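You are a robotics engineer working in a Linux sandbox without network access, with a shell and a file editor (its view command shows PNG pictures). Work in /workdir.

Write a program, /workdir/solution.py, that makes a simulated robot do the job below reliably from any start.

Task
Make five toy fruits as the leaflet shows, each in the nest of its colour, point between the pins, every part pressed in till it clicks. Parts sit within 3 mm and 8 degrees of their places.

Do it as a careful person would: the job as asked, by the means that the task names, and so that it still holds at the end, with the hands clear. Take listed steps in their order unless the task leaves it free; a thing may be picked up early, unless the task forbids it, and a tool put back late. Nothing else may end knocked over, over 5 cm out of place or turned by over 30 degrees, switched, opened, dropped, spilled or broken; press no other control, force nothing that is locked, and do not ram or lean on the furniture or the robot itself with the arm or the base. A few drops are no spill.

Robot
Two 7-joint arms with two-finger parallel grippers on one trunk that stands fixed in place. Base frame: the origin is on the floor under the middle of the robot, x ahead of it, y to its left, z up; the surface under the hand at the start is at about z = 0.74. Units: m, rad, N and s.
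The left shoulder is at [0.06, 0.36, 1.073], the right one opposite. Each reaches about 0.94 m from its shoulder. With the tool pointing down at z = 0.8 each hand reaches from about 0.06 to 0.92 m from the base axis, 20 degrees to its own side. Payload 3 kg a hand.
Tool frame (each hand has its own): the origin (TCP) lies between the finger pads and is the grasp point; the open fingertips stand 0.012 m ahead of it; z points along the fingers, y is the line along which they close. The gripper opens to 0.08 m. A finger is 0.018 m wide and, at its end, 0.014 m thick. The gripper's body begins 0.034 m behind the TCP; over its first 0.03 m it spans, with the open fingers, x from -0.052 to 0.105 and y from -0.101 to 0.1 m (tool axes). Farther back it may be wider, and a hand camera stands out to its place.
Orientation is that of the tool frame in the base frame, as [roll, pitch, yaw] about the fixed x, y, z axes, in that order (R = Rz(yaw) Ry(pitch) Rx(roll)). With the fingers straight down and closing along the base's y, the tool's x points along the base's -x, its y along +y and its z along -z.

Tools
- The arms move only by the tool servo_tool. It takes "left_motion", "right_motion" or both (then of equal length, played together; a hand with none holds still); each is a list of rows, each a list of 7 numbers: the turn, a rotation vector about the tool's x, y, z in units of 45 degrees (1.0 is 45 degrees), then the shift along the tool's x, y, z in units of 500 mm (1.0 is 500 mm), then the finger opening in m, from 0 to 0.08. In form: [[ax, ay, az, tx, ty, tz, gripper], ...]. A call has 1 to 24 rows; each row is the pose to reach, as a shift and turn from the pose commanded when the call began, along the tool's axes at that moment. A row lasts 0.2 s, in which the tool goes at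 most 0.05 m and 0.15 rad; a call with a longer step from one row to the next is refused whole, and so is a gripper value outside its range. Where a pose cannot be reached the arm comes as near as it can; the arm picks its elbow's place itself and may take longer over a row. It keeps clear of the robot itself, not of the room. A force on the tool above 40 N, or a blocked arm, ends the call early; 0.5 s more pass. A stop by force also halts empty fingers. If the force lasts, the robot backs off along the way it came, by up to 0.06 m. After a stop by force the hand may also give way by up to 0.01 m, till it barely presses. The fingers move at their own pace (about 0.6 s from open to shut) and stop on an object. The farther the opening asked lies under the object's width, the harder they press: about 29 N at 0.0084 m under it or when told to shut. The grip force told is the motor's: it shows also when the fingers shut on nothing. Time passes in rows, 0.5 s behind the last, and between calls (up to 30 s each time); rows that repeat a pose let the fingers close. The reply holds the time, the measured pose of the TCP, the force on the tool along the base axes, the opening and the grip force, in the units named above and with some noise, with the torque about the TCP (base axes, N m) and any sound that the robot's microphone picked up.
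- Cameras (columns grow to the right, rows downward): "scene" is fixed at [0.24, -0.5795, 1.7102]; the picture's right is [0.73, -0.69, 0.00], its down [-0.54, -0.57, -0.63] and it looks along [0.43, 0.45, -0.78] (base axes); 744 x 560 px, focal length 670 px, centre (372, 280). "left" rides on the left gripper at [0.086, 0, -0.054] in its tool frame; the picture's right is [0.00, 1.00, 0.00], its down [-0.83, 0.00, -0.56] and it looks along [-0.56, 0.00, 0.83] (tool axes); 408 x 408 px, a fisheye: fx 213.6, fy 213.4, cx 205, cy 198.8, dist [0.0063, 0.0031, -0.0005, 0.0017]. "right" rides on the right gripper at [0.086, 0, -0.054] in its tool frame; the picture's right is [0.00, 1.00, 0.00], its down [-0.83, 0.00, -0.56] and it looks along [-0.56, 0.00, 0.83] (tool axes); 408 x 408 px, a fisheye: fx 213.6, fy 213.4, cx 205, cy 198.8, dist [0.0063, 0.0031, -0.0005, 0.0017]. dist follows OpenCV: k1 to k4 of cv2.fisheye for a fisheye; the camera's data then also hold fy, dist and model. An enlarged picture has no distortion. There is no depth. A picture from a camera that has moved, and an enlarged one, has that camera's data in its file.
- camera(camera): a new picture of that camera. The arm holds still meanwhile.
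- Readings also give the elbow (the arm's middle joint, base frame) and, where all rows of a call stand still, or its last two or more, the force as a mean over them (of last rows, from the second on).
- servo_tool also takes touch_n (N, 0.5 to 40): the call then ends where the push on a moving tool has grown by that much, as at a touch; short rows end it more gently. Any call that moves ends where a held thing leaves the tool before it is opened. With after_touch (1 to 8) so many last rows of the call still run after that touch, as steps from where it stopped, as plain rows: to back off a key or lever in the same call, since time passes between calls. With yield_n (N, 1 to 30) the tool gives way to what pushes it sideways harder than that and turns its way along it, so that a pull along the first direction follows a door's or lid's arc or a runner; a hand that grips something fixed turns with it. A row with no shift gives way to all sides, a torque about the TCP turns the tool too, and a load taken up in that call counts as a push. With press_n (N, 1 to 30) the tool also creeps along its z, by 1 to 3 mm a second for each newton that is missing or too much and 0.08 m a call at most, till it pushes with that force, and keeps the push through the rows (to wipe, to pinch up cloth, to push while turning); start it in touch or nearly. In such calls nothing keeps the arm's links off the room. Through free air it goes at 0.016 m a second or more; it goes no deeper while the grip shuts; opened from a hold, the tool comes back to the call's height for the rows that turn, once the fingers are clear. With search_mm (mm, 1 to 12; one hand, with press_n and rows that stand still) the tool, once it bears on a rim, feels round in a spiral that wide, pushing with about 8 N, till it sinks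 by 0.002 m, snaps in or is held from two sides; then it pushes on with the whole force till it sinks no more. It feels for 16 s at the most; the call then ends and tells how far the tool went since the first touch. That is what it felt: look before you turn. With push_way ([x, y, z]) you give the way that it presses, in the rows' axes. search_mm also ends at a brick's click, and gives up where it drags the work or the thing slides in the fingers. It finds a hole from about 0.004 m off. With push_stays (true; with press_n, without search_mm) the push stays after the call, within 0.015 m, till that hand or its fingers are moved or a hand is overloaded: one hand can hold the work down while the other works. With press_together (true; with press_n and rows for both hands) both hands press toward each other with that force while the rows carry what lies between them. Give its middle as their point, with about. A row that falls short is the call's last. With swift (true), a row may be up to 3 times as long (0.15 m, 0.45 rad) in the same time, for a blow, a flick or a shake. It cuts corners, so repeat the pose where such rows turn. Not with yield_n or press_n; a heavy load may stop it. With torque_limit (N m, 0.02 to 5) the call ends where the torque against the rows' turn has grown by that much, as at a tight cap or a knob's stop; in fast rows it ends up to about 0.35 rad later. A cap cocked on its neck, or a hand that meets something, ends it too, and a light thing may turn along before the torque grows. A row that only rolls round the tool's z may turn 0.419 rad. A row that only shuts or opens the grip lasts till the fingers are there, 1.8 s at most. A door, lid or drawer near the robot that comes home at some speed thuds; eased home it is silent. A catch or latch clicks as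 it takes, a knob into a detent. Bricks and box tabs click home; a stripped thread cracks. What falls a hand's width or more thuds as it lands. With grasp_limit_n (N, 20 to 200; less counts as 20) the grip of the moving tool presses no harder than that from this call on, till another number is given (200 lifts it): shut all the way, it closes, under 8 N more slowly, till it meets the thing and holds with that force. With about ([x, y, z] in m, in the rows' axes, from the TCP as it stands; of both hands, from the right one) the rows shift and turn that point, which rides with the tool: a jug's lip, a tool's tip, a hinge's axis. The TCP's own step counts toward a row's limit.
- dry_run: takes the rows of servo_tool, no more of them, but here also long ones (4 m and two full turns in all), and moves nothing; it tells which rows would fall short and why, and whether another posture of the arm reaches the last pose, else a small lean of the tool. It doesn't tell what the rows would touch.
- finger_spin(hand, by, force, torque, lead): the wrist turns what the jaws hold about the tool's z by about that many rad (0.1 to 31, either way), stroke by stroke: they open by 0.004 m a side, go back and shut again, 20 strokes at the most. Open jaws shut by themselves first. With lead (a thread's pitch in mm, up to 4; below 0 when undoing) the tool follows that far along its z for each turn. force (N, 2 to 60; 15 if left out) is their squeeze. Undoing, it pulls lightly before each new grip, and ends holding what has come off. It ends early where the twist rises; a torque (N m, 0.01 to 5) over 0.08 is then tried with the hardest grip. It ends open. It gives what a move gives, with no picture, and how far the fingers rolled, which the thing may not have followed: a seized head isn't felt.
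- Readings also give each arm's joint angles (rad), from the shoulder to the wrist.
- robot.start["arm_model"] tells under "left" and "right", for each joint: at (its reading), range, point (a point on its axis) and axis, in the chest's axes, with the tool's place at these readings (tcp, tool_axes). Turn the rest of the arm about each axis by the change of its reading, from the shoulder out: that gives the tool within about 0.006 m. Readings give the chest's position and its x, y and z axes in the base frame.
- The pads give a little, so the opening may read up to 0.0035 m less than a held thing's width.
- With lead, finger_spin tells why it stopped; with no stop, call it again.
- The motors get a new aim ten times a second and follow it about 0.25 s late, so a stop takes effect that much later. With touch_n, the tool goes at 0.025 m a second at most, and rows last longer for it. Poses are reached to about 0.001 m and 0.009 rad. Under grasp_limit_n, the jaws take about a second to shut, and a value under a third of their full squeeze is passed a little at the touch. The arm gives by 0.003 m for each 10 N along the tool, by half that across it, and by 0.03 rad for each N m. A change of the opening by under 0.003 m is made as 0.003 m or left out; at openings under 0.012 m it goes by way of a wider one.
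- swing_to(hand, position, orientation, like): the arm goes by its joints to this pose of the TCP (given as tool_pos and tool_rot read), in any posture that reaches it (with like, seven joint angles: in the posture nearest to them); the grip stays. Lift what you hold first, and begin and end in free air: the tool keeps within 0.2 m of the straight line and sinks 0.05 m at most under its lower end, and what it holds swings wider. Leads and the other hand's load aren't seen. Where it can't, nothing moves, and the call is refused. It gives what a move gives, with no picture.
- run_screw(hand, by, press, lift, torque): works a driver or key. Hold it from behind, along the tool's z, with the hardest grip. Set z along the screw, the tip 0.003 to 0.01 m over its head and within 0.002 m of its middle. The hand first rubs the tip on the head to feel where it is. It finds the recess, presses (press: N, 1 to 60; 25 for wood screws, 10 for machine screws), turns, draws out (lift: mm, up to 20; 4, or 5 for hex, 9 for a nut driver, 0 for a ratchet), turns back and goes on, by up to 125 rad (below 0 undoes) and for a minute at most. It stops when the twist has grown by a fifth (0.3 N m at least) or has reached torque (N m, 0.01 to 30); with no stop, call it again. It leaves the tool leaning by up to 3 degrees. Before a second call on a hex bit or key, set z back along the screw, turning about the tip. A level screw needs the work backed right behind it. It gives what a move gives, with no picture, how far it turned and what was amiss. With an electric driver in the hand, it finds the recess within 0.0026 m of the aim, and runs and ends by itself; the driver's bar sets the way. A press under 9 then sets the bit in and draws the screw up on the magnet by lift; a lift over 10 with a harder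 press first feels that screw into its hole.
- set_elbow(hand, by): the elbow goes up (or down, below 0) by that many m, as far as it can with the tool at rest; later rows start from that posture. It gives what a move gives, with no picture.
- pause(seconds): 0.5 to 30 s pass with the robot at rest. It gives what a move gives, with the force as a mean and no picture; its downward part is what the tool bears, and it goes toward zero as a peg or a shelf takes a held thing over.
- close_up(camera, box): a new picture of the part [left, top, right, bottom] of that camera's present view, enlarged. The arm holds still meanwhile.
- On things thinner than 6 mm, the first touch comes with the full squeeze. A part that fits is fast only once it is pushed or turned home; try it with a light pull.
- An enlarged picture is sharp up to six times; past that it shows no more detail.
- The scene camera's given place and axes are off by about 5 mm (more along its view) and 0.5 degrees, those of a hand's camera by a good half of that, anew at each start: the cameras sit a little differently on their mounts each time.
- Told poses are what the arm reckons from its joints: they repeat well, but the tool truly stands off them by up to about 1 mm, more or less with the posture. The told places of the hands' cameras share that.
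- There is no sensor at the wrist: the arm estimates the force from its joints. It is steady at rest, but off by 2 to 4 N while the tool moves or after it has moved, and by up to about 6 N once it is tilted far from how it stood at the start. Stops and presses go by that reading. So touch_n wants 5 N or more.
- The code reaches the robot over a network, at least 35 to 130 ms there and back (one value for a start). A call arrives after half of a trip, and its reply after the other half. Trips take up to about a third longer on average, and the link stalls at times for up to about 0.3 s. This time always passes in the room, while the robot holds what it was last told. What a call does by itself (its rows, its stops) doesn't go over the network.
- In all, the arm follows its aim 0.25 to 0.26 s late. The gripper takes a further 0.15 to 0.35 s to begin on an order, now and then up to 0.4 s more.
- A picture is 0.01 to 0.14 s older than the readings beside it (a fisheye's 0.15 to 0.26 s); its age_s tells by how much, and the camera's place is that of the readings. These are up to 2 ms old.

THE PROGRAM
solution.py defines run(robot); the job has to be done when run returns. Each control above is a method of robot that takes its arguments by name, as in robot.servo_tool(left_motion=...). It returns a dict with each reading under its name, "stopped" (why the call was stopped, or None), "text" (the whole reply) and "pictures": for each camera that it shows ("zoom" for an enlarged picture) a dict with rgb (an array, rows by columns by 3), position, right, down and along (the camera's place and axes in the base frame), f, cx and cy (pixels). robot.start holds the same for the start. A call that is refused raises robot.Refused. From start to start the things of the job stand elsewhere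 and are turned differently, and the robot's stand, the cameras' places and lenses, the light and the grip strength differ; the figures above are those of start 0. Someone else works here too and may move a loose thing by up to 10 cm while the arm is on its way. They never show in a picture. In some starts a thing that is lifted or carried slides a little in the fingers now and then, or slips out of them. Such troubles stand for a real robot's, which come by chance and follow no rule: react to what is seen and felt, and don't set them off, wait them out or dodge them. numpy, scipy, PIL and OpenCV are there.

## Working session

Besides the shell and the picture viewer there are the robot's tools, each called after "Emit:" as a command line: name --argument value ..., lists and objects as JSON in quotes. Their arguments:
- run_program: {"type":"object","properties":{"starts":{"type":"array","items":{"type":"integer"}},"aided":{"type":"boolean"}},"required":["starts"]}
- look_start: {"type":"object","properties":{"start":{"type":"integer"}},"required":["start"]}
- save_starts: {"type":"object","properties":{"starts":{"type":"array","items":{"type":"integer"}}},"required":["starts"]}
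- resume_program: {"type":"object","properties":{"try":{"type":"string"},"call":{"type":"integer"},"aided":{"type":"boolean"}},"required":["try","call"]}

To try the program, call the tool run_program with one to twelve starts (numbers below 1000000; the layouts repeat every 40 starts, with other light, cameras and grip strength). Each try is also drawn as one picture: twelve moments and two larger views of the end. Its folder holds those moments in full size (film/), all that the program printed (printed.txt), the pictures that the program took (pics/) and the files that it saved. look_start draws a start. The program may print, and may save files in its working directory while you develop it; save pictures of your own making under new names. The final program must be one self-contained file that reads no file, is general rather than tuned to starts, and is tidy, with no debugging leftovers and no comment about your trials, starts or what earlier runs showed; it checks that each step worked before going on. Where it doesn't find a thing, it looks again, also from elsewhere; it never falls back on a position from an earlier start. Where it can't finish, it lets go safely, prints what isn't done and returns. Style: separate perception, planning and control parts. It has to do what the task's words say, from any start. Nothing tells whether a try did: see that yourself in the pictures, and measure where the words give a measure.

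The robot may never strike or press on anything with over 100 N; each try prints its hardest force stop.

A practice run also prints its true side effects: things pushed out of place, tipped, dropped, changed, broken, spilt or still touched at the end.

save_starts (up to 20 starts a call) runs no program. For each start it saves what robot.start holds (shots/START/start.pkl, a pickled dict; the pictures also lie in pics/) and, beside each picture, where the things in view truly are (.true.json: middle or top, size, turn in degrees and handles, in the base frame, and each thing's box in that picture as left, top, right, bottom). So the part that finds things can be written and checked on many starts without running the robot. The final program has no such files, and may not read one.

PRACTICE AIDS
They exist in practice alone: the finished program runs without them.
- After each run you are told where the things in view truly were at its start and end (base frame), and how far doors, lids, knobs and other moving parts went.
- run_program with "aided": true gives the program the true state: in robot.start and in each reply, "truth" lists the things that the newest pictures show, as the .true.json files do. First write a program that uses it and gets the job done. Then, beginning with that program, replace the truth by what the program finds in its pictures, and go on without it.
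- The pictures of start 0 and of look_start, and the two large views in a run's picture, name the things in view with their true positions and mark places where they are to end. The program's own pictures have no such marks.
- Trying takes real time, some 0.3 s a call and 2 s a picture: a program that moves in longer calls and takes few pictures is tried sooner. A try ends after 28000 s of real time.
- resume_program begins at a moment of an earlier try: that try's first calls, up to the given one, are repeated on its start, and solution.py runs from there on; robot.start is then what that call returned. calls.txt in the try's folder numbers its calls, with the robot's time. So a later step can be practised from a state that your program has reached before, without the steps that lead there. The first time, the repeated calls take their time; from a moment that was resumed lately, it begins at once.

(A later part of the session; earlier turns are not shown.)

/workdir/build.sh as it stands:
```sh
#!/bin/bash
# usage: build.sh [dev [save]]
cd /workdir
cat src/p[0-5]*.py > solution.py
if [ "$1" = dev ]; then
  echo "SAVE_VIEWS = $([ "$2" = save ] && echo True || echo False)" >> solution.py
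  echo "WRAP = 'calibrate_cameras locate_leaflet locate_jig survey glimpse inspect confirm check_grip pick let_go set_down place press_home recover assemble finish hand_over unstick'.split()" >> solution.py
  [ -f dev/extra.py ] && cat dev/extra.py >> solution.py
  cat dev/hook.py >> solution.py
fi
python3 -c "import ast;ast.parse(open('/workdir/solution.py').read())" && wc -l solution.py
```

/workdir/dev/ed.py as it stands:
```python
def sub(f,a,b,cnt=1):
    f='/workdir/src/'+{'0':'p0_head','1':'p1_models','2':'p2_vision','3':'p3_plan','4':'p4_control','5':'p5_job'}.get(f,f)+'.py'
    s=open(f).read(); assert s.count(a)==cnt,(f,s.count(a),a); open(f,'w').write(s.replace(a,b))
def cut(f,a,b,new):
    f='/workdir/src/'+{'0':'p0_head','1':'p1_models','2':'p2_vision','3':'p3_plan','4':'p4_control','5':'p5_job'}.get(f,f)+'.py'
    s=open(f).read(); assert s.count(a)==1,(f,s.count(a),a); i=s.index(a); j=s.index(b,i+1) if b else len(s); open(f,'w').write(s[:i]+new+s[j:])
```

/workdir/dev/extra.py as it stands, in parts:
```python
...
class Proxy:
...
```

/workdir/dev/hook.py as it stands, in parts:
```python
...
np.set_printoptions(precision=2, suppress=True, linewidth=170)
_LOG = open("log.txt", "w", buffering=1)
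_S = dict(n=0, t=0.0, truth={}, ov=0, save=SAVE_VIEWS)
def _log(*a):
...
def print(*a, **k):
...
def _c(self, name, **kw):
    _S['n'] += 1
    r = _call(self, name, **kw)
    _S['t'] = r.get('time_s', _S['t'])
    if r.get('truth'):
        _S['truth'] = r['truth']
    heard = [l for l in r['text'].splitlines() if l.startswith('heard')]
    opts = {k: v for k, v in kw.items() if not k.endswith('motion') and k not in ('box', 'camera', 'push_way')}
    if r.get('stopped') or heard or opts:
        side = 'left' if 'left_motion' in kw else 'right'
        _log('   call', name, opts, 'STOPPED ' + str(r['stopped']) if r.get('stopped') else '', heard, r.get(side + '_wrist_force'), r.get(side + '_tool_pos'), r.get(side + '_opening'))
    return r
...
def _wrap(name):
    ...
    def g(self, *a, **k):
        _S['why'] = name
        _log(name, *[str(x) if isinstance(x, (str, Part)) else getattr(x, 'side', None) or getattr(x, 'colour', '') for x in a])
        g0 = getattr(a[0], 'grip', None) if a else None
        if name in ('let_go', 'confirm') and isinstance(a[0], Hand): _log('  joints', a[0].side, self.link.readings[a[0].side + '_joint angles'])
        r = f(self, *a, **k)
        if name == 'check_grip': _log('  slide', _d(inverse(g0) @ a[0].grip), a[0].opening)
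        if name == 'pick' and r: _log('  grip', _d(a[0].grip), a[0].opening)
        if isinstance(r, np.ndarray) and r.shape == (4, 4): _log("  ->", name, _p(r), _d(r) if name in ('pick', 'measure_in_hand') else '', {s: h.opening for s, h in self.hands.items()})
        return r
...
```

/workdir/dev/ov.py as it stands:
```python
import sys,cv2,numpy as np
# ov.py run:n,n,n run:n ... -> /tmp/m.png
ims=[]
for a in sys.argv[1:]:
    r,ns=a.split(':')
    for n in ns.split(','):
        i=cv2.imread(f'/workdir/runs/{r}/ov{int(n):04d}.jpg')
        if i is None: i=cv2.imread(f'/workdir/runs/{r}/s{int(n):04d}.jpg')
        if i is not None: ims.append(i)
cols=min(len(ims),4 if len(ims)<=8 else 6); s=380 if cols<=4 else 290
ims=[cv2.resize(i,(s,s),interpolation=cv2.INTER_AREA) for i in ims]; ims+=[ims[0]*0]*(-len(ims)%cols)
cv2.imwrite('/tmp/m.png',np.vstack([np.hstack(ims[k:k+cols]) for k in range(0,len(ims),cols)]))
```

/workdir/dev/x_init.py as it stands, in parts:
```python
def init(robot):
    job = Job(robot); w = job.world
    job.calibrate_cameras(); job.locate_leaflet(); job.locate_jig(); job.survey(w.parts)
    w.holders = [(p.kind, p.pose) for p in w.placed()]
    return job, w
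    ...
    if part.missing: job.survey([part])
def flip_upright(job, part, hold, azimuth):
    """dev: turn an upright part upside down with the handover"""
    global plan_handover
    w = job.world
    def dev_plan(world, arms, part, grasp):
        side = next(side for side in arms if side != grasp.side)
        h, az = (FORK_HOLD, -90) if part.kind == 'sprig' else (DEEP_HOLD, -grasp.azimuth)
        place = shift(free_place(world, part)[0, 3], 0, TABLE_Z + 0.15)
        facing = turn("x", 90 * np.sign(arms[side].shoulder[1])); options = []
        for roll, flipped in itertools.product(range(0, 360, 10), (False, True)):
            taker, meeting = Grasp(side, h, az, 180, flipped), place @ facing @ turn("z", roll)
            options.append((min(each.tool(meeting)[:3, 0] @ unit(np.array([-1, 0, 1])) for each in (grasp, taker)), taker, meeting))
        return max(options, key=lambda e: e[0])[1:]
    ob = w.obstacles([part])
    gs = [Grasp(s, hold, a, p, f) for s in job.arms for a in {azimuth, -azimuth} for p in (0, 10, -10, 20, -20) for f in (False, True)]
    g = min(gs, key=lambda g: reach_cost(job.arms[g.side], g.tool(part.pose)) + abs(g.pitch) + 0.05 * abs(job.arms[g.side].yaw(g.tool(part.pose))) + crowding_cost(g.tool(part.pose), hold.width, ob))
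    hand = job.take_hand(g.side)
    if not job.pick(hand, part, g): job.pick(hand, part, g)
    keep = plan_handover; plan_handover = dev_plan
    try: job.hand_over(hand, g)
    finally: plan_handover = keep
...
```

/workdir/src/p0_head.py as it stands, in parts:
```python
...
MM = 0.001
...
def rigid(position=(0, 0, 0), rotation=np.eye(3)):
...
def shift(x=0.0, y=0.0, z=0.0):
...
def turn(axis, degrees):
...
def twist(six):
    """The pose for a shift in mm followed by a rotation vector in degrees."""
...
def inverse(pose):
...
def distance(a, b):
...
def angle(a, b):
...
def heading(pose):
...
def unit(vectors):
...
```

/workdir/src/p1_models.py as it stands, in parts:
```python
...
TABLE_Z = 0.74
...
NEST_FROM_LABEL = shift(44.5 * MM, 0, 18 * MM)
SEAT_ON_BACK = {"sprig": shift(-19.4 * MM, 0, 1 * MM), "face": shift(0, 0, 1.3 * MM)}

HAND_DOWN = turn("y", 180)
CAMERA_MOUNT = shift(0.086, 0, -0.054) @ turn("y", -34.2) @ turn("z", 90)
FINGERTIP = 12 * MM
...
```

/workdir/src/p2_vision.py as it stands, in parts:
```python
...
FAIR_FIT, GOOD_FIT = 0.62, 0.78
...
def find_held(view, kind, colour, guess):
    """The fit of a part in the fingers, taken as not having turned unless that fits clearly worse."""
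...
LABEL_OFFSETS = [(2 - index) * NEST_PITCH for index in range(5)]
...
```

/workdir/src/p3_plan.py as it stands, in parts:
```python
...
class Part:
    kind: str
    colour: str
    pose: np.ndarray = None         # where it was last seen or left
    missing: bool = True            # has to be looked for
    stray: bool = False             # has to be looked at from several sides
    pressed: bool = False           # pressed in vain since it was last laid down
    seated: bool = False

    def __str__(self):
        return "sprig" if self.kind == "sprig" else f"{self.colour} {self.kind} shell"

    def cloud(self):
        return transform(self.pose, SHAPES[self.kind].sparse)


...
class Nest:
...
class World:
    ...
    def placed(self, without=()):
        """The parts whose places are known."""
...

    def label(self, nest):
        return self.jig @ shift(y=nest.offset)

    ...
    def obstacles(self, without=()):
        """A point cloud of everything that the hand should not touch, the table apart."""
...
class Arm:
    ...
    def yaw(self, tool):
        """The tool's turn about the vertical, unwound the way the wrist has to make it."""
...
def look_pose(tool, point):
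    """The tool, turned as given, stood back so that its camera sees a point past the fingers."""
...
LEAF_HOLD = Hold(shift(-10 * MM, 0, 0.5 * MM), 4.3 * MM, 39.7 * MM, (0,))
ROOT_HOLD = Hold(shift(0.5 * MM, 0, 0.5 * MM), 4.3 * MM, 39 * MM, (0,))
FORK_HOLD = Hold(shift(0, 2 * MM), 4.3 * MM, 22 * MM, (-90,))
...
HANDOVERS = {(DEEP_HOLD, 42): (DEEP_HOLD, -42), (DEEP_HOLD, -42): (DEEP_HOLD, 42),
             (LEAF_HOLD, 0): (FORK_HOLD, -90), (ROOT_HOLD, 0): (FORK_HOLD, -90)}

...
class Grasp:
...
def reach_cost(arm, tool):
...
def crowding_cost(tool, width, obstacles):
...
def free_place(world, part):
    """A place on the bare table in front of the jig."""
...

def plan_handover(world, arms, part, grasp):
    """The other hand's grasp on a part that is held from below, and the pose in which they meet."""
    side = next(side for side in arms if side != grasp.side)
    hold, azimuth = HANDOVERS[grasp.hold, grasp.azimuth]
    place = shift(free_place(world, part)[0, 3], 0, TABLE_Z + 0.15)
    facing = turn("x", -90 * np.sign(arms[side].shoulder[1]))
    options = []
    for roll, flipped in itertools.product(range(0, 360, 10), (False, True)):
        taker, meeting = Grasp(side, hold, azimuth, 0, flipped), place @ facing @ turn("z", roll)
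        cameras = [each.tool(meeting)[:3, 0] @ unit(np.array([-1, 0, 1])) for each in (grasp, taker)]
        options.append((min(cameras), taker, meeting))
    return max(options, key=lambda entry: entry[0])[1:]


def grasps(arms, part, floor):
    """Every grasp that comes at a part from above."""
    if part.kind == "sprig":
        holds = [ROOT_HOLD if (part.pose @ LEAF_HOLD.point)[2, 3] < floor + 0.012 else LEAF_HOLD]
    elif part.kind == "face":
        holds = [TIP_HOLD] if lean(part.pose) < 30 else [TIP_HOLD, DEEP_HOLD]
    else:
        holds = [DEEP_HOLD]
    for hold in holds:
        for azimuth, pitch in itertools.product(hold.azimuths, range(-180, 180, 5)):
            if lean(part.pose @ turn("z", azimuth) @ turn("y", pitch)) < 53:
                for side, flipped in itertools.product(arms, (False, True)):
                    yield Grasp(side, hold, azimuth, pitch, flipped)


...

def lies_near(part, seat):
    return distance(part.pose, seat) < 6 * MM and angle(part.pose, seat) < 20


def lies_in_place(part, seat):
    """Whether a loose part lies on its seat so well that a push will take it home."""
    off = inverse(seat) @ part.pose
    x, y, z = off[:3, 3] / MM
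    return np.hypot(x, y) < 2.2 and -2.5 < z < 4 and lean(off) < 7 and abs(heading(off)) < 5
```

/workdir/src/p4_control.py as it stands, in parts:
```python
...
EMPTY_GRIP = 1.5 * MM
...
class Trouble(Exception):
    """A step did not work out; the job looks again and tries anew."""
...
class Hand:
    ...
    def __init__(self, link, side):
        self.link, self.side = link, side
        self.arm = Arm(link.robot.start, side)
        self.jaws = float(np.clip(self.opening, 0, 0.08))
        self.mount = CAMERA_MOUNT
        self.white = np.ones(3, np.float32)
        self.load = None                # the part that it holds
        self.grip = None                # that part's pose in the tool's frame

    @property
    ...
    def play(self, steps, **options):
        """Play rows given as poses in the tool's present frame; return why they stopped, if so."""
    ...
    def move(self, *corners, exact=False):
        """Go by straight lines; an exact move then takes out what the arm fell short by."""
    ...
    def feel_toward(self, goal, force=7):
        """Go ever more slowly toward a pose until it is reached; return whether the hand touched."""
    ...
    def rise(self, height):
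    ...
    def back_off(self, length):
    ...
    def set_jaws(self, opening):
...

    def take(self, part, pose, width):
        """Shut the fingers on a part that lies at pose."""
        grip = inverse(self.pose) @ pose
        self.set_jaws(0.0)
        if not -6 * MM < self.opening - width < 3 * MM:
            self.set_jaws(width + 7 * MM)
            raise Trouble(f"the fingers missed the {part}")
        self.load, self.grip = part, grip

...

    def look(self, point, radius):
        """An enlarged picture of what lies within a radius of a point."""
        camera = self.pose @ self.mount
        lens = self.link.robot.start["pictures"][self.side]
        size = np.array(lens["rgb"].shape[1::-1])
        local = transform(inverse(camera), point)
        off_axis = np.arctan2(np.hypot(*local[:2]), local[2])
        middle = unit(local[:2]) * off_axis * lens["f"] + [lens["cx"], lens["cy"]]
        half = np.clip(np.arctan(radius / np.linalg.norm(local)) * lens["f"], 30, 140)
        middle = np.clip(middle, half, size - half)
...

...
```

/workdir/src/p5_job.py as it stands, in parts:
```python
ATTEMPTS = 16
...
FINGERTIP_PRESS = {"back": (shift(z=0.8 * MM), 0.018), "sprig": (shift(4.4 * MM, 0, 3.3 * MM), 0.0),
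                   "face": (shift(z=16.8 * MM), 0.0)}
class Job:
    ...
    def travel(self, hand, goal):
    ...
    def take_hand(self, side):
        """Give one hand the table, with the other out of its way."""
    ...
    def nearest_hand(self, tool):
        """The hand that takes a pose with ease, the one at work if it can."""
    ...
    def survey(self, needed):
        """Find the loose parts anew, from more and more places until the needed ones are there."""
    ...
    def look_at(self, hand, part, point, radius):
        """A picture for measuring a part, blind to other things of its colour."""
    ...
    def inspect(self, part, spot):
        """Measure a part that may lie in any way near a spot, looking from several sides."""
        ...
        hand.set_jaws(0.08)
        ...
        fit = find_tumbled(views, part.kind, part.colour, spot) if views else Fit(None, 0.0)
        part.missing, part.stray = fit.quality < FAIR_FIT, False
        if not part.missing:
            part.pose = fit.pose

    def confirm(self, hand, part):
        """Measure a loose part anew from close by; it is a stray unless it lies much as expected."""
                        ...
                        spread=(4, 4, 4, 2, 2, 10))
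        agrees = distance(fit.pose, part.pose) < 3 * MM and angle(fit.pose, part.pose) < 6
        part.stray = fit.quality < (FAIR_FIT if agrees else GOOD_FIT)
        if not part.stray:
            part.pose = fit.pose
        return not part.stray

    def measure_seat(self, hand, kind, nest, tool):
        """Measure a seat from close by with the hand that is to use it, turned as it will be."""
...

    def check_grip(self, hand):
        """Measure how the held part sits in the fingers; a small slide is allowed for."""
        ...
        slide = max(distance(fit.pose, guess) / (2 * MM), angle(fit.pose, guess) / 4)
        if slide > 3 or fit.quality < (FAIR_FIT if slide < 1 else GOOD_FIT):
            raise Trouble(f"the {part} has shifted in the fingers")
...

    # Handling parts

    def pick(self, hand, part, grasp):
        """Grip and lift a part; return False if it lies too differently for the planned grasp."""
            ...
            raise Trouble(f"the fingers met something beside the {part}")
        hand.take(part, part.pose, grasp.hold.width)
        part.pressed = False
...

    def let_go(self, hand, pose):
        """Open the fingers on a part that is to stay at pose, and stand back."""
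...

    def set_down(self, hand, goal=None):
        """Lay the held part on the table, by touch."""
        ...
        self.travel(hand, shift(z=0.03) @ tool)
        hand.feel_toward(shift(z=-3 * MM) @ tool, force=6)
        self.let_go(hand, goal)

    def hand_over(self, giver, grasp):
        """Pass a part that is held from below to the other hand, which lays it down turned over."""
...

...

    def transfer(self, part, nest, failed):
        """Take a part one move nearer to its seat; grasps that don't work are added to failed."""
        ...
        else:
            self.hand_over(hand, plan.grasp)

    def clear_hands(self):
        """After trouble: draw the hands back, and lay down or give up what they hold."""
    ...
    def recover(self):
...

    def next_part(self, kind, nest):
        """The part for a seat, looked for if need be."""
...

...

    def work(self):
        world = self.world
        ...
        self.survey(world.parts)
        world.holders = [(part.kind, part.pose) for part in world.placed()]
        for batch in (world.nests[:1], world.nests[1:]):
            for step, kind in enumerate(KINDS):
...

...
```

```bash
cd /workdir/dev && python3 - <<'EOF'
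from ed import *
sub('1','shift(-19.4 * MM, 0, 1 * MM)','shift(-20 * MM, 0, 1 * MM)')
sub('3','''    pressed: bool = False  ''','''    hidden: bool = False            # lies as expected, though a single picture did not show that
    pressed: bool = False  ''')
sub('3','''    def label(self, nest):''','''    def part_for(self, kind, nest):
        """The next part of a kind for a nest; sprigs are used up in their order."""
        return next(part for part in self.parts if part.kind == kind and part.colour in ("leaf", nest.colour)
                    and part.nest in (None, nest))

    def label(self, nest):''')
sub('3','''    def part_for(self, kind, nest):
        """The next part of a kind for a nest; sprigs are used up in their order."""
        return next(part for part in self.parts if part.kind == kind and part.colour in ("leaf", nest.colour)
                    and part.nest in (None, nest))
''','''    def note_layout(self):
        """Remember where the holders stand, and order the parts from left to right."""
        self.holders = [(part.kind, part.pose) for part in self.placed()]
        self.parts.sort(key=lambda part: np.inf if part.missing else -part.pose[1, 3])

    def part_for(self, kind, nest):
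        alike = [part for part in self.parts if part.kind == kind and part.colour in ("leaf", nest.colour)]
        return alike[self.nests.index(nest) if kind == "sprig" else 0]
''')
sub('3','''             (LEAF_HOLD, 0): (FORK_HOLD, -90), (ROOT_HOLD, 0): (FORK_HOLD, -90)}''','''             (LEAF_HOLD, 0): (FORK_HOLD, -90), (ROOT_HOLD, 0): (FORK_HOLD, -90),
             (FORK_HOLD, -90): (LEAF_HOLD, 0)}''')
cut('3','def plan_handover(','def grasps(','''def plan_handover(world, arms, part, grasp):
    """The other hand's grasp on a held part, from its far side, and the part's pose as they meet."""
    side = next(side for side in arms if side != grasp.side)
    hold, azimuth = HANDOVERS[grasp.hold, grasp.azimuth]
    pitch = 0 if abs(grasp.pitch) > 90 else 180
    place = shift(free_place(world, part)[0, 3], 0, TABLE_Z + 0.15)
    facing = turn("x", pitch - 90 * np.sign(arms[side].shoulder[1]))
    options = []
    for roll, flipped in itertools.product(range(0, 360, 10), (False, True)):
        taker, meeting = Grasp(side, hold, azimuth, pitch, flipped), place @ facing @ turn("z", roll)
        cameras = [each.tool(meeting)[:3, 0] @ unit(np.array([-1, 0, 1])) for each in (grasp, taker)]
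        options.append((min(cameras), taker, meeting))
    return max(options, key=lambda entry: entry[0])[1:]


''')
sub('3','abs(heading(off)) < 5','abs(heading(off)) < 4.2')
sub('4','''        self.grip = None                # that part's pose in the tool's frame
''','''        self.grasp = None               # how that part was taken
        self.grip = None                # its pose in the tool's frame
''')
cut('4','    def take(self','    def look(','''    def take(self, part, pose, grasp):
        """Shut the fingers on a part that lies at pose."""
        grip, width = inverse(self.pose) @ pose, grasp.hold.width
        self.set_jaws(0.0)
        if not -6 * MM < self.opening - width < 3 * MM:
            self.set_jaws(width + 7 * MM)
            raise Trouble(f"the fingers missed the {part}")
        self.load, self.grasp, self.grip = part, grasp, grip

    def release(self, gap=7 * MM):
        self.load = None
        self.set_jaws(self.opening + gap)

    def push_down(self, forces):
        """Push straight down, with one force after the other until something clicks."""
        clicks = self.link.clicks
        for force in forces:
            if self.link.clicks == clicks:
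                down = [float(-component) for component in self.pose[2, :3]]
                self.play([np.eye(4)] * 10, press_n=force, push_way=down)

''')
sub('5','''        part.missing, part.stray = fit.quality < FAIR_FIT, False
        if not part.missing:
            part.pose = fit.pose
''','''        found = fit.quality >= FAIR_FIT
        part.hidden = found and not part.missing and agree(fit.pose, part.pose)
        part.missing, part.stray = not found, False
        if found:
            part.pose = fit.pose
''')
sub('5','''        agrees = distance(fit.pose, part.pose) < 3 * MM and angle(fit.pose, part.pose) < 6
        part.stray = fit.quality < (FAIR_FIT if agrees else GOOD_FIT)
        if not part.stray:
            part.pose = fit.pose
        return not part.stray
''','''        clear = fit.quality >= (FAIR_FIT if agree(fit.pose, part.pose) else GOOD_FIT)
        if clear:
            part.pose = fit.pose
        part.stray, part.hidden = not (clear or part.hidden), False
        return not part.stray
''')
sub('3','''def lies_near(''','''def agree(pose, other):
    return distance(pose, other) < 3 * MM and angle(pose, other) < 6


def lies_near(''')
sub('5','''    def check_grip(self, hand):''','''    def check_grip(self, hand, leeway=3):''')
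sub('5','if slide > 3 or','if slide > leeway or')
sub('5','hand.take(part, part.pose, grasp.hold.width)','hand.take(part, part.pose, grasp)')
cut('5','    def let_go(','    def set_down(','''    def stand_back(self, hand, part, pose):
        """Leave a part that was let go at pose, and check that a loose one has stayed there."""
        part.pose = pose
        hand.move(look_pose(hand.pose, pose[:3, 3]))
        if part.seated:
            return
        hand.set_jaws(0.06)
        if not self.confirm(hand, part) and part.kind == "sprig":
            hand.set_jaws(0.0)
            if hand.opening >= EMPTY_GRIP:
                # A leaf has wedged itself into a pad; the other hand can pull it out.
                hand.load = part
                self.hand_over(hand)

''')
sub('5','''        hand.feel_toward(shift(z=-3 * MM) @ tool, force=6)
        self.let_go(hand, goal)
''','''        hand.feel_toward(shift(z=-3 * MM) @ tool, force=6)
        self.stand_back(hand, hand.release(), goal)
''')
sub('4','''    def release(self, gap=7 * MM):
        self.load = None
        self.set_jaws(self.opening + gap)
''','''    def release(self, gap=7 * MM):
        """Open the fingers a little; return the part that they held."""
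        part, self.load = self.load, None
        self.set_jaws(self.opening + gap)
        return part
''')
cut('5','    def hand_over(','    def transfer(','''    def hand_over(self, giver):
        """Pass the held part to the other hand, which lays it down turned over."""
        part = giver.load
        taking, meeting = plan_handover(self.world, self.arms, part, giver.grasp)
        taker = self.hands[taking.side]
        taker.set_jaws(taking.hold.width + 0.012)
        self.travel(giver, meeting @ inverse(giver.grip))
        self.travel(taker, taking.tool(meeting) @ shift(z=-0.08))
        self.check_grip(giver, leeway=6)
        pose = giver.pose @ giver.grip
        taker.move(taking.tool(pose) @ shift(z=-0.028), exact=True)
        if taker.feel_toward(taking.tool(pose)):
            raise Trouble(f"the hands touched while passing the {part}")
        taker.take(part, pose, taking)
        giver.release(gap=0.016)
        giver.back_off(0.08)
        self.set_down(self.take_hand(taker.side))

    def place(self, hand, nest):
        """Bring the held part onto its seat; shells are pressed while they are still held."""
        part = hand.load
        seat = self.measure_seat(hand, part.kind, nest, self.world.seat(part.kind, nest) @ inverse(hand.grip))
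        self.check_grip(hand)
        tool = seat @ inverse(hand.grip)
        clicks = self.link.clicks
        hand.move(shift(z=0.03) @ tool)
        hand.move(shift(z=6 * MM) @ tool, exact=True)
        if part.kind == "sprig":
            hand.move(shift(z=1 * MM) @ tool, exact=True)
        else:
            hand.push_down((14, 21))
        hand.release()
        part.seated = self.link.clicks > clicks
        self.stand_back(hand, part, seat)

    def press_home(self, part, seat):
        """Press a part that lies on its seat with the fingertips."""
        touch, opening = FINGERTIP_PRESS[part.kind]
        tool = rigid((part.pose @ touch)[:3, 3], seat[:3, :3]) @ HAND_DOWN @ shift(z=-FINGERTIP)
        hand = self.nearest_hand(tool)
        hand.set_jaws(opening)
        self.travel(hand, shift(z=0.03) @ tool)
        clicks = self.link.clicks
        part.pressed = part.stray = True
        hand.move(shift(z=4 * MM) @ tool, exact=True)
        hand.push_down((16, 23, 30))
        hand.rise(0.035)
        if self.link.clicks > clicks:
            part.pose, part.seated, part.stray = seat, True, False

''')
sub('5','self.hand_over(hand, plan.grasp)','self.hand_over(hand)')
cut('5','    def next_part(','    def work(','''    def locate(self, part):
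        """Look for a part if its place is in doubt; return whether it is known."""
        for _ in range(3):
            if part.stray and not part.missing:
                self.inspect(part, part.pose[:3, 3])
            if part.missing:
                self.survey([part])
            if part.missing or not part.stray:
                break
        return not part.missing

    def assemble(self, kind, nest):
        """Get one part clicked home, trying in other ways where a step fails."""
        part, failed = self.world.part_for(kind, nest), []
        for _ in range(ATTEMPTS):
            try:
                if not self.locate(part):
                    print(f"The {kind} of the {nest.colour} fruit was not found.")
                    return
                seat = self.world.seat(kind, nest)
                if lies_in_place(part, seat) and not part.pressed:
                    self.press_home(part, seat)
                else:
                    self.transfer(part, nest, failed)
            except Trouble as trouble:
                print(f"{nest.colour} fruit: {trouble}")
                self.recover()
            if part.seated:
                nest.parts[kind] = part
                return

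''')
sub('5','''        world.holders = [(part.kind, part.pose) for part in world.placed()]
''','''        world.note_layout()
''')
s=open('x_init.py').read()
s=s.replace("w.holders = [(p.kind, p.pose) for p in w.placed()]","w.note_layout()")
i=s.index("def flip_upright"); 
s=s[:i]+'''def flip_upright(job, part, hold, azimuth):
    w = job.world
    ob = w.obstacles([part])
    gs = [Grasp(s, hold, a, p, f) for s in job.arms for a in {azimuth, -azimuth} for p in (0, 10, -10, 20, -20) for f in (False, True)]
    g = min(gs, key=lambda g: reach_cost(job.arms[g.side], g.tool(part.pose)) + abs(g.pitch) + 0.05 * abs(job.arms[g.side].yaw(g.tool(part.pose))) + crowding_cost(g.tool(part.pose), hold.width, ob))
    hand = job.take_hand(g.side)
    if not job.pick(hand, part, g): job.pick(hand, part, g)
    job.hand_over(hand)
'''
open('x_init.py','w').write(s)
s=open('hook.py').read().replace("('let_go', 'confirm')","('confirm',)"); open('hook.py','w').write(s)
s=open('lg.py').read().replace("let_go","stand_back"); open('lg.py','w').write(s)
EOF
cd /workdir && sed -i 's/let_go/stand_back/' build.sh && cd dev && cat x_common.py > extra.py && cat >> extra.py <<'EOF'

def run(robot):
    job = Job(Proxy(robot, 8)); w = job.world
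    job.hands['left'].mount = CAMERA_MOUNT @ twist(np.array([-0.4, -0.1, 5.1, -0.1, -0.2, 0]))
    job.hands['right'].mount = CAMERA_MOUNT @ twist(np.array([-4.4, 0.8, -7.1, 0, -0.3, -0.2]))
    w.jig = shift(0.5796, -0.1338, 0.7517)
    w.nests = [Nest(c, o, {}) for c, o in zip(['orange', 'yellow', 'red', 'purple', 'green'], LABEL_OFFSETS)]
    nest = w.nests[0]; back = w.part_for('back', nest); back.pose = w.seat('back', nest); back.seated = True; back.missing = False; nest.parts['back'] = back
    part = w.part_for('sprig', nest); part.missing = False
    hand = job.hands['right']; job.active = 'right'
    hand.grasp = Grasp('right', LEAF_HOLD, 0, 0, False); seat = w.seat('sprig', nest)
    hand.grip = inverse(hand.grasp.tool(seat)) @ seat
    try: job.stand_back(hand, part, seat)
    except Trouble as t:
        print(t); job.recover()
    job.assemble('sprig', nest)
EOF
cd .. && ./build.sh dev
```

```text
1724 solution.py
```

Emit:
resume_program --try "031_start8" --call 368 --aided true

```text
start 8: the program ran to its end; ended at 714 s after 155 calls; force stops 0; side effects: fruit sprig red is still touched; picture: runs/035_start8/film.png
truly, at the start (base frame, m): orange back shell middle [0.578, 0.181, 0.752], turned -52.0 degrees; dark leaf sprig middle [0.747, -0.056, 0.758], turned -86.0 degrees; orange face shell middle [0.655, -0.436, 0.768], turned -122.0 degrees; yellow back shell middle [0.71, 0.144, 0.752], turned -92.0 degrees; dark leaf sprig middle [0.748, -0.116, 0.758], turned -97.0 degrees; yellow face shell middle [0.711, -0.476, 0.768], turned -67.0 degrees; red back shell middle [0.596, 0.123, 0.752], turned -7.0 degrees; dark leaf sprig middle [0.748, -0.18, 0.758], turned -88.0 degrees; red face shell middle [0.593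, -0.419, 0.768], turned -92.0 degrees; purple back shell middle [0.684, 0.203, 0.752], turned 83.0 degrees; dark leaf sprig middle [0.749, -0.243, 0.758], turned -82.0 degrees; purple face shell middle [0.589, -0.487, 0.768], turned -152.0 degrees; green back shell middle [0.643, 0.159, 0.752], turned -137.0 degrees; dark leaf sprig middle [0.749, -0.303, 0.758], turned -93.0 degrees; green face shell middle [0.653, -0.499, 0.768], turned -87.0 degrees; small steel tray middle [0.639, 0.161, 0.747], turned 13.0 degrees
truly, at the end (base frame, m): orange back shell middle [0.628, -0.01, 0.762], turned -90.0 degrees; dark leaf sprig middle [0.704, -0.07, 0.742], turned -34.0 degrees; orange face shell middle [0.655, -0.436, 0.768], turned -122.0 degrees; yellow back shell middle [0.71, 0.144, 0.752], turned -92.0 degrees; dark leaf sprig middle [0.605, -0.01, 0.771], turned -89.0 degrees; yellow face shell middle [0.711, -0.476, 0.768], turned -67.0 degrees; red back shell middle [0.628, -0.134, 0.762], turned -90.0 degrees; dark leaf sprig middle [0.427, -0.429, 0.997], turned -107.0 degrees; red face shell middle [0.593, -0.419, 0.768], turned -92.0 degrees; purple back shell middle [0.684, 0.203, 0.752], turned 83.0 degrees; dark leaf sprig middle [0.749, -0.243, 0.758], turned -82.0 degrees; purple face shell middle [0.589, -0.487, 0.768], turned -152.0 degrees; green back shell middle [0.643, 0.159, 0.752], turned -137.0 degrees; dark leaf sprig middle [0.749, -0.303, 0.758], turned -93.0 degrees; green face shell middle [0.653, -0.499, 0.768], turned -87.0 degrees; small steel tray middle [0.639, 0.161, 0.747], turned 13.0 degrees
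the sprig has shifted in the fingers
While recovering: the sprig has shifted in the fingers
While recovering: the sprig has shifted in the fingers
While recovering: the sprig has shifted in the fingers
calls 155 time 713.8
```

```bash
cd /workdir && python3 dev/lg.py 035_start8 0 50 | cut -c1-150; N=$(python3 dev/lg.py 035_start8 0 70 | grep find1 | cut -d' ' -f1 | uniq | head -6 | tr '\n' ',' | sed 's/,$//'); python3 dev/ov.py 035_start8:$N 2>/dev/null
```

```text
3   find1 sprig leaf q0.00 (604.1,-9.8,770.7) h0.0 l0.0 ERR [ -8.5 -10.8 -56.3] yaw 2.0 
4 hand_over right
11   find1 sprig leaf q0.29 (480.8,-1.9,886.4) h-0.1 l89.6 ERR [ 0.2  1.1 -2.6] yaw 28.9 
11   find1 sprig leaf q0.74 (479.4,-3.3,888.3) h2.6 l74.1 ERR [-1.2 -0.3 -0.6] yaw 31.6 
11 PRINT the sprig has shifted in the fingers
12    call pause {'seconds': 1.5}  [] [-2.0, -6.2, -0.6] [0.4696, -0.005, 0.8899] 0.0344
16 set_down right
19    {'touch_n': 6} TOUCH [] [-1.3, -2.4, 1.6] [0.4702, -0.0336, 0.7522] 0.034
23   find1 sprig leaf q0.00 (479.6,-33.8,743.3) h0.0 l0.0 ERR [-10.  -10.8 -55.7] yaw 10.0 
24 hand_over right
30   find1 sprig leaf q0.28 (480.4,-1.2,886.5) h0.2 l90.2 ERR [ 0.8  0.8 -2.5] yaw 32.2 
30   find1 sprig leaf q0.77 (480.0,-1.9,888.5) h1.8 l75.5 ERR [ 0.4  0.1 -0.4] yaw 33.8 
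30 PRINT While recovering: the sprig has shifted in the fingers
31    call pause {'seconds': 1.5}  [] [-2.1, -5.6, 0.3] [0.4692, -0.0045, 0.8899] 0.0342
35 set_down right
38    {'touch_n': 6} TOUCH [] [-1.2, -2.7, 1.1] [0.4699, -0.0337, 0.7524] 0.034
42   find1 sprig leaf q0.00 (479.6,-33.8,743.3) h0.0 l0.0 ERR [-11.  -12.8 -55.7] yaw 10.0 
43 hand_over right
49   find1 sprig leaf q0.35 (480.3,-0.7,887.7) h0.2 l90.0 ERR [ 0.7  1.3 -1.3] yaw 35.2 
49   find1 sprig leaf q0.76 (480.0,-1.2,889.2) h0.4 l76.8 ERR [0.4 0.7 0.3] yaw 35.4 
49 PRINT While recovering: the sprig has shifted in the fingers
50    call pause {'seconds': 1.5}  [] [-3.8, -4.8, -0.6] [0.4692, -0.0042, 0.8904] 0.0342
```

View /tmp/m.png

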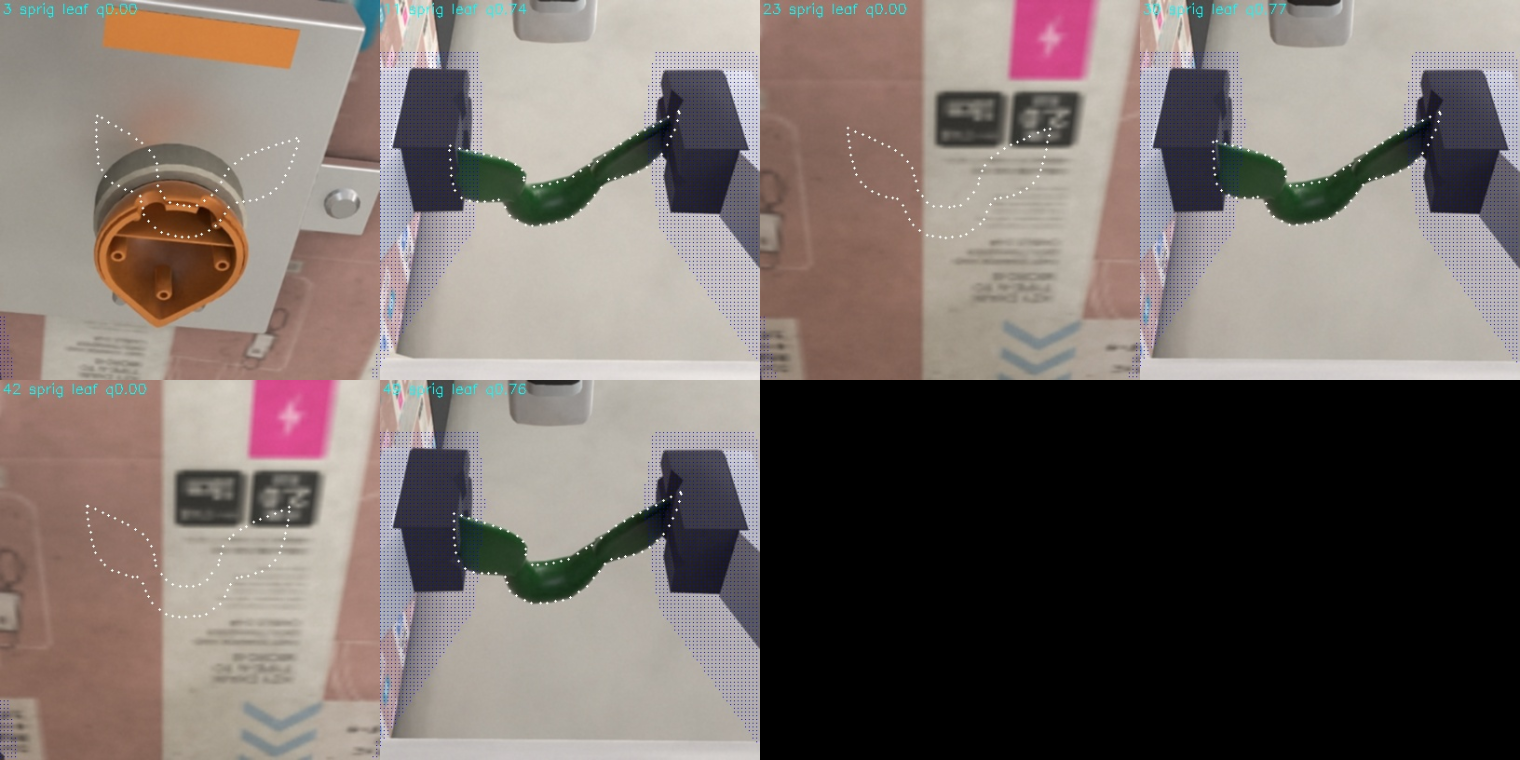

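```bash
cd /workdir/dev && python3 - <<'EOF'
from ed import *
cut('5','    def check_grip(','    # Handling parts','''    def check_grip(self, hand, strict=True):
        """Measure how the held part sits in the fingers; if strict, only a small slide will do."""
        part, guess = hand.load, hand.pose @ hand.grip
        fit = find_held(self.look_at(hand, part, guess[:3, 3], 0.03), part.kind, part.colour, guess)
        slide = max(distance(fit.pose, guess) / (2 * MM), angle(fit.pose, guess) / 4) if strict else 0
        if slide > 3 or fit.quality < (FAIR_FIT if slide < 1 else GOOD_FIT):
            raise Trouble(f"the {part} has shifted in the fingers")
        hand.grip = inverse(hand.pose) @ fit.pose

''')
sub('5','self.check_grip(giver, leeway=6)','self.check_grip(giver, strict=False)')
EOF
cd .. && ./build.sh dev
```

```text
1724 solution.py
```

Emit:
resume_program --try "031_start8" --call 368 --aided true

```text
start 8: the program ran to its end; ended at 588 s after 110 calls; force stops 0; side effects: fruit sprig red is still touched; picture: runs/036_start8/film.png
truly, at the start (base frame, m): orange back shell middle [0.578, 0.181, 0.752], turned -52.0 degrees; dark leaf sprig middle [0.747, -0.056, 0.758], turned -86.0 degrees; orange face shell middle [0.655, -0.436, 0.768], turned -122.0 degrees; yellow back shell middle [0.71, 0.144, 0.752], turned -92.0 degrees; dark leaf sprig middle [0.748, -0.116, 0.758], turned -97.0 degrees; yellow face shell middle [0.711, -0.476, 0.768], turned -67.0 degrees; red back shell middle [0.596, 0.123, 0.752], turned -7.0 degrees; dark leaf sprig middle [0.748, -0.18, 0.758], turned -88.0 degrees; red face shell middle [0.593, -0.419, 0.768], turned -92.0 degrees; purple back shell middle [0.684, 0.203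, 0.752], turned 83.0 degrees; dark leaf sprig middle [0.749, -0.243, 0.758], turned -82.0 degrees; purple face shell middle [0.589, -0.487, 0.768], turned -152.0 degrees; green back shell middle [0.643, 0.159, 0.752], turned -137.0 degrees; dark leaf sprig middle [0.749, -0.303, 0.758], turned -93.0 degrees; green face shell middle [0.653, -0.499, 0.768], turned -87.0 degrees; small steel tray middle [0.639, 0.161, 0.747], turned 13.0 degrees
truly, at the end (base frame, m): orange back shell middle [0.628, -0.01, 0.762], turned -90.0 degrees; dark leaf sprig middle [0.704, -0.07, 0.742], turned -34.0 degrees; orange face shell middle [0.655, -0.436, 0.768], turned -122.0 degrees; yellow back shell middle [0.71, 0.144, 0.752], turned -92.0 degrees; dark leaf sprig middle [0.605, -0.01, 0.771], turned -90.0 degrees; yellow face shell middle [0.711, -0.476, 0.768], turned -67.0 degrees; red back shell middle [0.628, -0.134, 0.762], turned -90.0 degrees; dark leaf sprig middle [0.425, -0.431, 0.997], turned -113.0 degrees; red face shell middle [0.593, -0.419, 0.768], turned -92.0 degrees; purple back shell middle [0.684, 0.203, 0.752], turned 83.0 degrees; dark leaf sprig middle [0.749, -0.243, 0.758], turned -82.0 degrees; purple face shell middle [0.589, -0.487, 0.768], turned -152.0 degrees; green back shell middle [0.643, 0.159, 0.752], turned -137.0 degrees; dark leaf sprig middle [0.749, -0.303, 0.758], turned -93.0 degrees; green face shell middle [0.653, -0.499, 0.768], turned -87.0 degrees; small steel tray middle [0.639, 0.161, 0.747], turned 13.0 degrees
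servo_tool was refused: row 1 steps farther than a row can; nothing moved
While recovering: the left arm fell short
While recovering: the left arm fell short
While recovering: the left arm fell short
calls 110 time 587.6
```

```bash
cd /workdir && python3 dev/lg.py 036_start8 | cut -c1-150 | head -60
```

```text
3   find1 sprig leaf q0.00 (604.1,-9.8,770.7) h0.0 l0.0 ERR [ -8.5 -10.8 -56.3] yaw 2.0 
4 hand_over right
11   find1 sprig leaf q0.29 (480.6,-1.7,886.6) h-0.1 l89.9 ERR [ 0.   1.3 -1.5] yaw 27.9 
11   find1 sprig leaf q0.76 (479.4,-3.0,888.4) h2.6 l74.4 ERR [-1.2 -0.1  0.5] yaw 30.6 
11   slide d[-0.2 -1.6  2.9] r[-15.9   4.   -9.2] 0.0344
14 PRINT servo_tool was refused: row 1 steps farther than a row can; nothing moved
15    call pause {'seconds': 1.5}  [] [-2.9, -7.7, 0.0] [0.4694, -0.0057, 0.8895] 0.0342
18 PRINT While recovering: the left arm fell short
19    call pause {'seconds': 1.5}  [] [-2.7, -7.6, 0.0] [0.4694, -0.0057, 0.8895] 0.034
22 PRINT While recovering: the left arm fell short
23    call pause {'seconds': 1.5}  [] [-3.0, -7.6, -0.1] [0.4694, -0.0057, 0.8895] 0.034
26 PRINT While recovering: the left arm fell short
27 assemble sprig orange
27 survey 
27 glimpse   
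39   find1 face red q0.96 (589.0,-418.3,758.9) h-3.0 l2.0 ERR [-0.4  0.5 -9.2] yaw -1.0 
40   find1 back red q0.74 (625.2,-132.4,768.5) h-0.9 l2.9 ERR [0.8 1.5 6.5] yaw -0.9 
41   find1 face orange q0.96 (650.4,-433.7,760.1) h-32.5 l1.2 ERR [-1.5  0.4 -8. ] yaw -0.5 
42   find1 back orange q0.00 (901.3,-177.6,760.0) h0.0 l0.0 ERR [ 276.9 -167.6   -2. ] yaw 0.0 
43   find1 face yellow q0.99 (706.5,-476.7,759.7) h22.3 l0.9 ERR [-1.2  0.7 -8.4] yaw -0.7 
44   find1 back yellow q0.00 (899.2,-200.9,760.0) h0.0 l0.0 ERR [ 192.8 -344.9    8. ] yaw 2.0 
45   find1 back yellow q0.78 (708.7,149.4,756.1) h-2.3 l2.7 ERR [2.2 5.3 4. ] yaw -0.3 
46   find1 face green q0.85 (648.5,-498.7,759.7) h2.1 l1.5 ERR [-0.9  0.4 -8.4] yaw -0.9 
47   find1 back green q0.71 (639.1,155.3,765.6) h-54.2 l9.8 ERR [-1.8 -6.6 13.6] yaw -7.2 
48   find1 back green q0.00 (889.5,-271.5,760.0) h0.0 l0.0 ERR [ 250.1 -430.5    8. ] yaw 47.0 
49   find1 sprig leaf q0.82 (604.3,-135.3,770.7) h1.6 l37.6 ERR [-2.1 -1.3  3.3] yaw 1.6 
50   find1 sprig leaf q0.95 (748.2,-302.6,758.4) h-2.7 l5.5 ERR [-1.4  0.4  0.3] yaw 0.3 
51   find1 sprig leaf q0.95 (748.7,-242.1,757.3) h8.4 l5.8 ERR [-0.9  0.8 -0.8] yaw 0.4 
52   find1 sprig leaf q0.24 (923.3,-195.1,779.5) h-100.5 l14.8 ERR [174.4  48.4  21.6] yaw -108.5 
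53   find1 sprig leaf q0.85 (701.4,-71.3,745.1) h56.2 l4.3 ERR [-3.  -1.8  3. ] yaw 0.2 
54   find1 face purple q0.96 (587.5,-484.8,756.7) h-62.5 l1.0 ERR [  0.1  -1.  -11.3] yaw -0.5 
55   find1 face purple q0.57 (678.8,191.4,746.2) h-136.5 l19.1 ERR [ -7.8 -14.   -5. ] yaw 50.5 
55 glimpse   
65   find1 back red q0.82 (625.7,-138.4,766.3) h0.2 l2.0 ERR [ 1.3 -4.4  4.3] yaw 0.2 
66   find1 back orange q0.00 (902.1,-220.3,760.0) h0.0 l0.0 ERR [ 277.7 -210.3   -2. ] yaw 0.0 
67   find1 back yellow q0.00 (899.9,-243.2,760.0) h0.0 l0.0 ERR [ 193.5 -387.2    8. ] yaw 2.0 
68   find1 back green q0.86 (640.3,161.2,759.5) h-46.9 l0.4 ERR [-0.3 -0.4  7.5] yaw 0.1 
69   find1 back green q0.00 (894.8,-312.6,760.0) h0.0 l0.0 ERR [ 255.4 -471.6    8. ] yaw 47.0 
70   find1 sprig leaf q0.83 (703.0,-69.1,742.2) h55.5 l5.1 ERR [-1.3  0.4  0.1] yaw -0.5 
71   find1 back purple q0.82 (686.2,202.6,759.1) h172.7 l0.7 ERR [-1.4  0.1  7.2] yaw -0.3 
71 inspect sprig 
78   find3 sprig leaf q0.78 (606.3,-133.5,766.4) h0.6 l40.2 ERR [-0.2  0.5 -1. ] yaw 0.6 
78 PLAN sprig at (606.3,-133.5,766.4) h0.6 l40.2: left ROOT_HOLD az0 p20  -> seat cost 36
81   find1 sprig leaf q0.89 (605.7,-133.4,767.1) h1.0 l41.0 ERR [-0.8  0.6 -0.3] yaw 1.0 
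82   find1 back red q0.70 (624.9,-134.0,769.4) h0.1 l0.7 ERR [0.5 0.  7.4] yaw 0.1 
89   grip d[ 0.4 -0.3  5. ] r[  0.  160.   -0.2] 0.0367
91   seat orange q0.96 (624.1,-9.8,769.7) h0.0 l0.0 -> (624.6,-9.9,769.5) h0.2 l0.1 ERR [0.2 0.1 7.5] yaw 0.2 
92   find1 sprig leaf q0.77 (642.5,-9.7,819.0) h-0.3 l0.4 ERR [-0.1  0.3 -1. ] yaw -0.3 
92   find1 sprig leaf q0.96 (641.4,-9.7,820.3) h-0.5 l2.1 ERR [-1.2  0.3  0.3] yaw -0.5 
92   slide d[-0.5  0.3  0. ] r[-0.9  2.3 -0.2] 0.0367
102   find1 sprig leaf q0.97 (604.1,-10.2,772.0) h-0.3 l0.5 ERR [-0.5 -0.2  0. ] yaw -0.3 
102 press_home sprig 
108    {'press_n': 16}  ['heard: snap'] [-7.3, 4.0, 15.6] [0.6094, -0.0112, 0.7852] 0.0
110 END cpu 15.428708084
```

```bash
cd /workdir && sed -n '376,388p' runs/036_start8/calls.txt; cp dev/extra.py dev/x_stuck.py; python3 - <<'EOF'
s=open('/workdir/dev/hook.py').read()
s=s.replace("""    heard = [l for l in r['text']""","""    if VERBOSE and name == 'servo_tool':
        side = 'left' if 'left_motion' in kw else 'right'
        _log('   v', side, len(kw[side + '_motion']), np.round(kw[side + '_motion'][-1], 2), r[side + '_tool_pos'], r[side + '_tool_rot'], r[side + '_joint angles'], r['text'].split('time_s')[0][:200].replace('\\n', ' '))
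    heard = [l for l in r['text']""").replace("_LOG = open(","VERBOSE = globals().get('VERBOSE', False)\n_LOG = open(")
open('/workdir/dev/hook.py','w').write(s)
s=open('/workdir/dev/extra.py').read()
s=s.replace("    job.assemble('sprig', nest)\n","").replace("print(t); job.recover()","print(t); attempt = job.clear_hands()")+"VERBOSE = True\n"
open('/workdir/dev/extra.py','w').write(s)
EOF
./build.sh dev
```

```text
376 467.6 s servo_tool
377 471.4 s servo_tool
378 472.8 s servo_tool
379 472.8 s close_up
380 477.0 s servo_tool
381 479.6 s servo_tool
382 481.7 s pause
383 482.5 s servo_tool
384 483.3 s servo_tool
385 484.0 s servo_tool
386 486.1 s pause
387 486.9 s servo_tool
388 487.6 s servo_tool
1728 solution.py
```

Emit:
resume_program --try "031_start8" --call 368 --aided true

```text
start 8: the program ran to its end; ended at 484 s after 18 calls; force stops 0; side effects: fruit sprig red is still touched; picture: runs/037_start8/film.png
truly, at the start (base frame, m): orange back shell middle [0.578, 0.181, 0.752], turned -52.0 degrees; dark leaf sprig middle [0.747, -0.056, 0.758], turned -86.0 degrees; orange face shell middle [0.655, -0.436, 0.768], turned -122.0 degrees; yellow back shell middle [0.71, 0.144, 0.752], turned -92.0 degrees; dark leaf sprig middle [0.748, -0.116, 0.758], turned -97.0 degrees; yellow face shell middle [0.711, -0.476, 0.768], turned -67.0 degrees; red back shell middle [0.596, 0.123, 0.752], turned -7.0 degrees; dark leaf sprig middle [0.748, -0.18, 0.758], turned -88.0 degrees; red face shell middle [0.593, -0.419, 0.768], turned -92.0 degrees; purple back shell middle [0.684, 0.203, 0.752], turned 83.0 degrees; dark leaf sprig middle [0.749, -0.243, 0.758], turned -82.0 degrees; purple face shell middle [0.589, -0.487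, 0.768], turned -152.0 degrees; green back shell middle [0.643, 0.159, 0.752], turned -137.0 degrees; dark leaf sprig middle [0.749, -0.303, 0.758], turned -93.0 degrees; green face shell middle [0.653, -0.499, 0.768], turned -87.0 degrees; small steel tray middle [0.639, 0.161, 0.747], turned 13.0 degrees
truly, at the end (base frame, m): orange back shell middle [0.628, -0.01, 0.762], turned -90.0 degrees; dark leaf sprig middle [0.704, -0.07, 0.742], turned -34.0 degrees; orange face shell middle [0.655, -0.436, 0.768], turned -122.0 degrees; yellow back shell middle [0.71, 0.144, 0.752], turned -92.0 degrees; dark leaf sprig middle [0.606, -0.134, 0.767], turned -90.0 degrees; yellow face shell middle [0.711, -0.476, 0.768], turned -67.0 degrees; red back shell middle [0.628, -0.134, 0.762], turned -90.0 degrees; dark leaf sprig middle [0.48, -0.004, 0.889], turned -118.0 degrees; red face shell middle [0.593, -0.419, 0.768], turned -92.0 degrees; purple back shell middle [0.684, 0.203, 0.752], turned 83.0 degrees; purple face shell middle [0.589, -0.487, 0.768], turned -152.0 degrees; green back shell middle [0.643, 0.159, 0.752], turned -137.0 degrees; green face shell middle [0.653, -0.499, 0.768], turned -87.0 degrees; small steel tray middle [0.639, 0.161, 0.747], turned 13.0 degrees; sprig rest middle [0.748, -0.179, 0.748], turned -90.0 degrees
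 last):
  File "solution.py", line 1040, in call
    reply = getattr(self.robot, name)(**arguments)
           ~~~~~~~~~~~~^^
Refused: row 1 steps farther than a row can; nothing moved

The above exception was the direct cause of the following exception:

Traceback (most recent call last):
  File "solution.py", line 1611, in run
    try: job.stand_back(hand, part, seat)
         ~~~~~~~~~~~~~~^^^^^^^^^^^^^^^^^^
  File "solution.py", line 1713, in g
    r = f(self, *a, **k)
  File "solution.py", line 1412, in stand_back
    self.hand_over(hand)
    ~~~~~~~~~~~~~~^^^^^^
  File "solution.py", line 1713, in g
    r = f(self, *a, **k)
  File "solution.py", line 1433, in hand_over
    taker.move(taking.tool(pose) @ shift(z=-0.028), exact=True)
    ~~~~~~~~~~^^^^^^^^^^^^^^^^^^^^^^^^^^^^^^^^^^^^^^^^^^^^^^^^^
  File "solution.py", line 1103, in move
    self.follow([pose for start, end in legs for pose in self.arm.between(start, end)])
    ~~~~~~~~~~~^^^^^^^^^^^^^^^^^^^^^^^^^^^^^^^^^^^^^^^^^^^^^^^^^^^^^^^^^^^^^^^^^^^^^^^^
  File "solution.py", line 1096, in follow
    stopped = self.play([here @ pose for pose in poses[first:first + 16]])
  File "solution.py", line 1087, in play
    stopped = self.link.call("servo_tool", **{self.side + "_motion": rows}, **options)["stopped"]
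              ~~~~~~~~~~~~~~^^^^^^^^^^^^^^^^^^^^^^^^^^^^^^^^^^^^^^^^^^^^^^^^^^^^^^^^^^
  File "solution.py", line 1636, in _c
    r = _call(self, name, **kw)
  File "solution.py", line 1042, in call
    raise Trouble(f"{name} was refused: {refusal}") from refusal
<run_path>.Trouble: servo_tool was refused: row 1 steps farther than a row can; nothing moved

During handling of the above exception, another exception occurred:

Traceback (most recent call last):
  File "solution.py", line 1724, in run
    _run(robot)
    ~~~~^^^^^^^
  File "solution.py", line 1613, in run
    print(t); attempt = job.clear_hands()
                        ~~~~~~~~~~~~~~~^^
  File "solution.py", line 1503, in clear_hands
    hand.back_off(0.04)
    ~~~~~~~~~~~~~^^^^^^
  File "solution.py", line 1122, in back_off
    self.move(self.pose @ shift(z=-length))
    ~~~~~~~~~^^^^^^^^^^^^^^^^^^^^^^^^^^^^^^
  File "solution.py", line 1109, in move
    raise Trouble(f"the {self.side} arm fell short")
<run_path>.Trouble: the left arm fell short

calls 18 time 484.4
```

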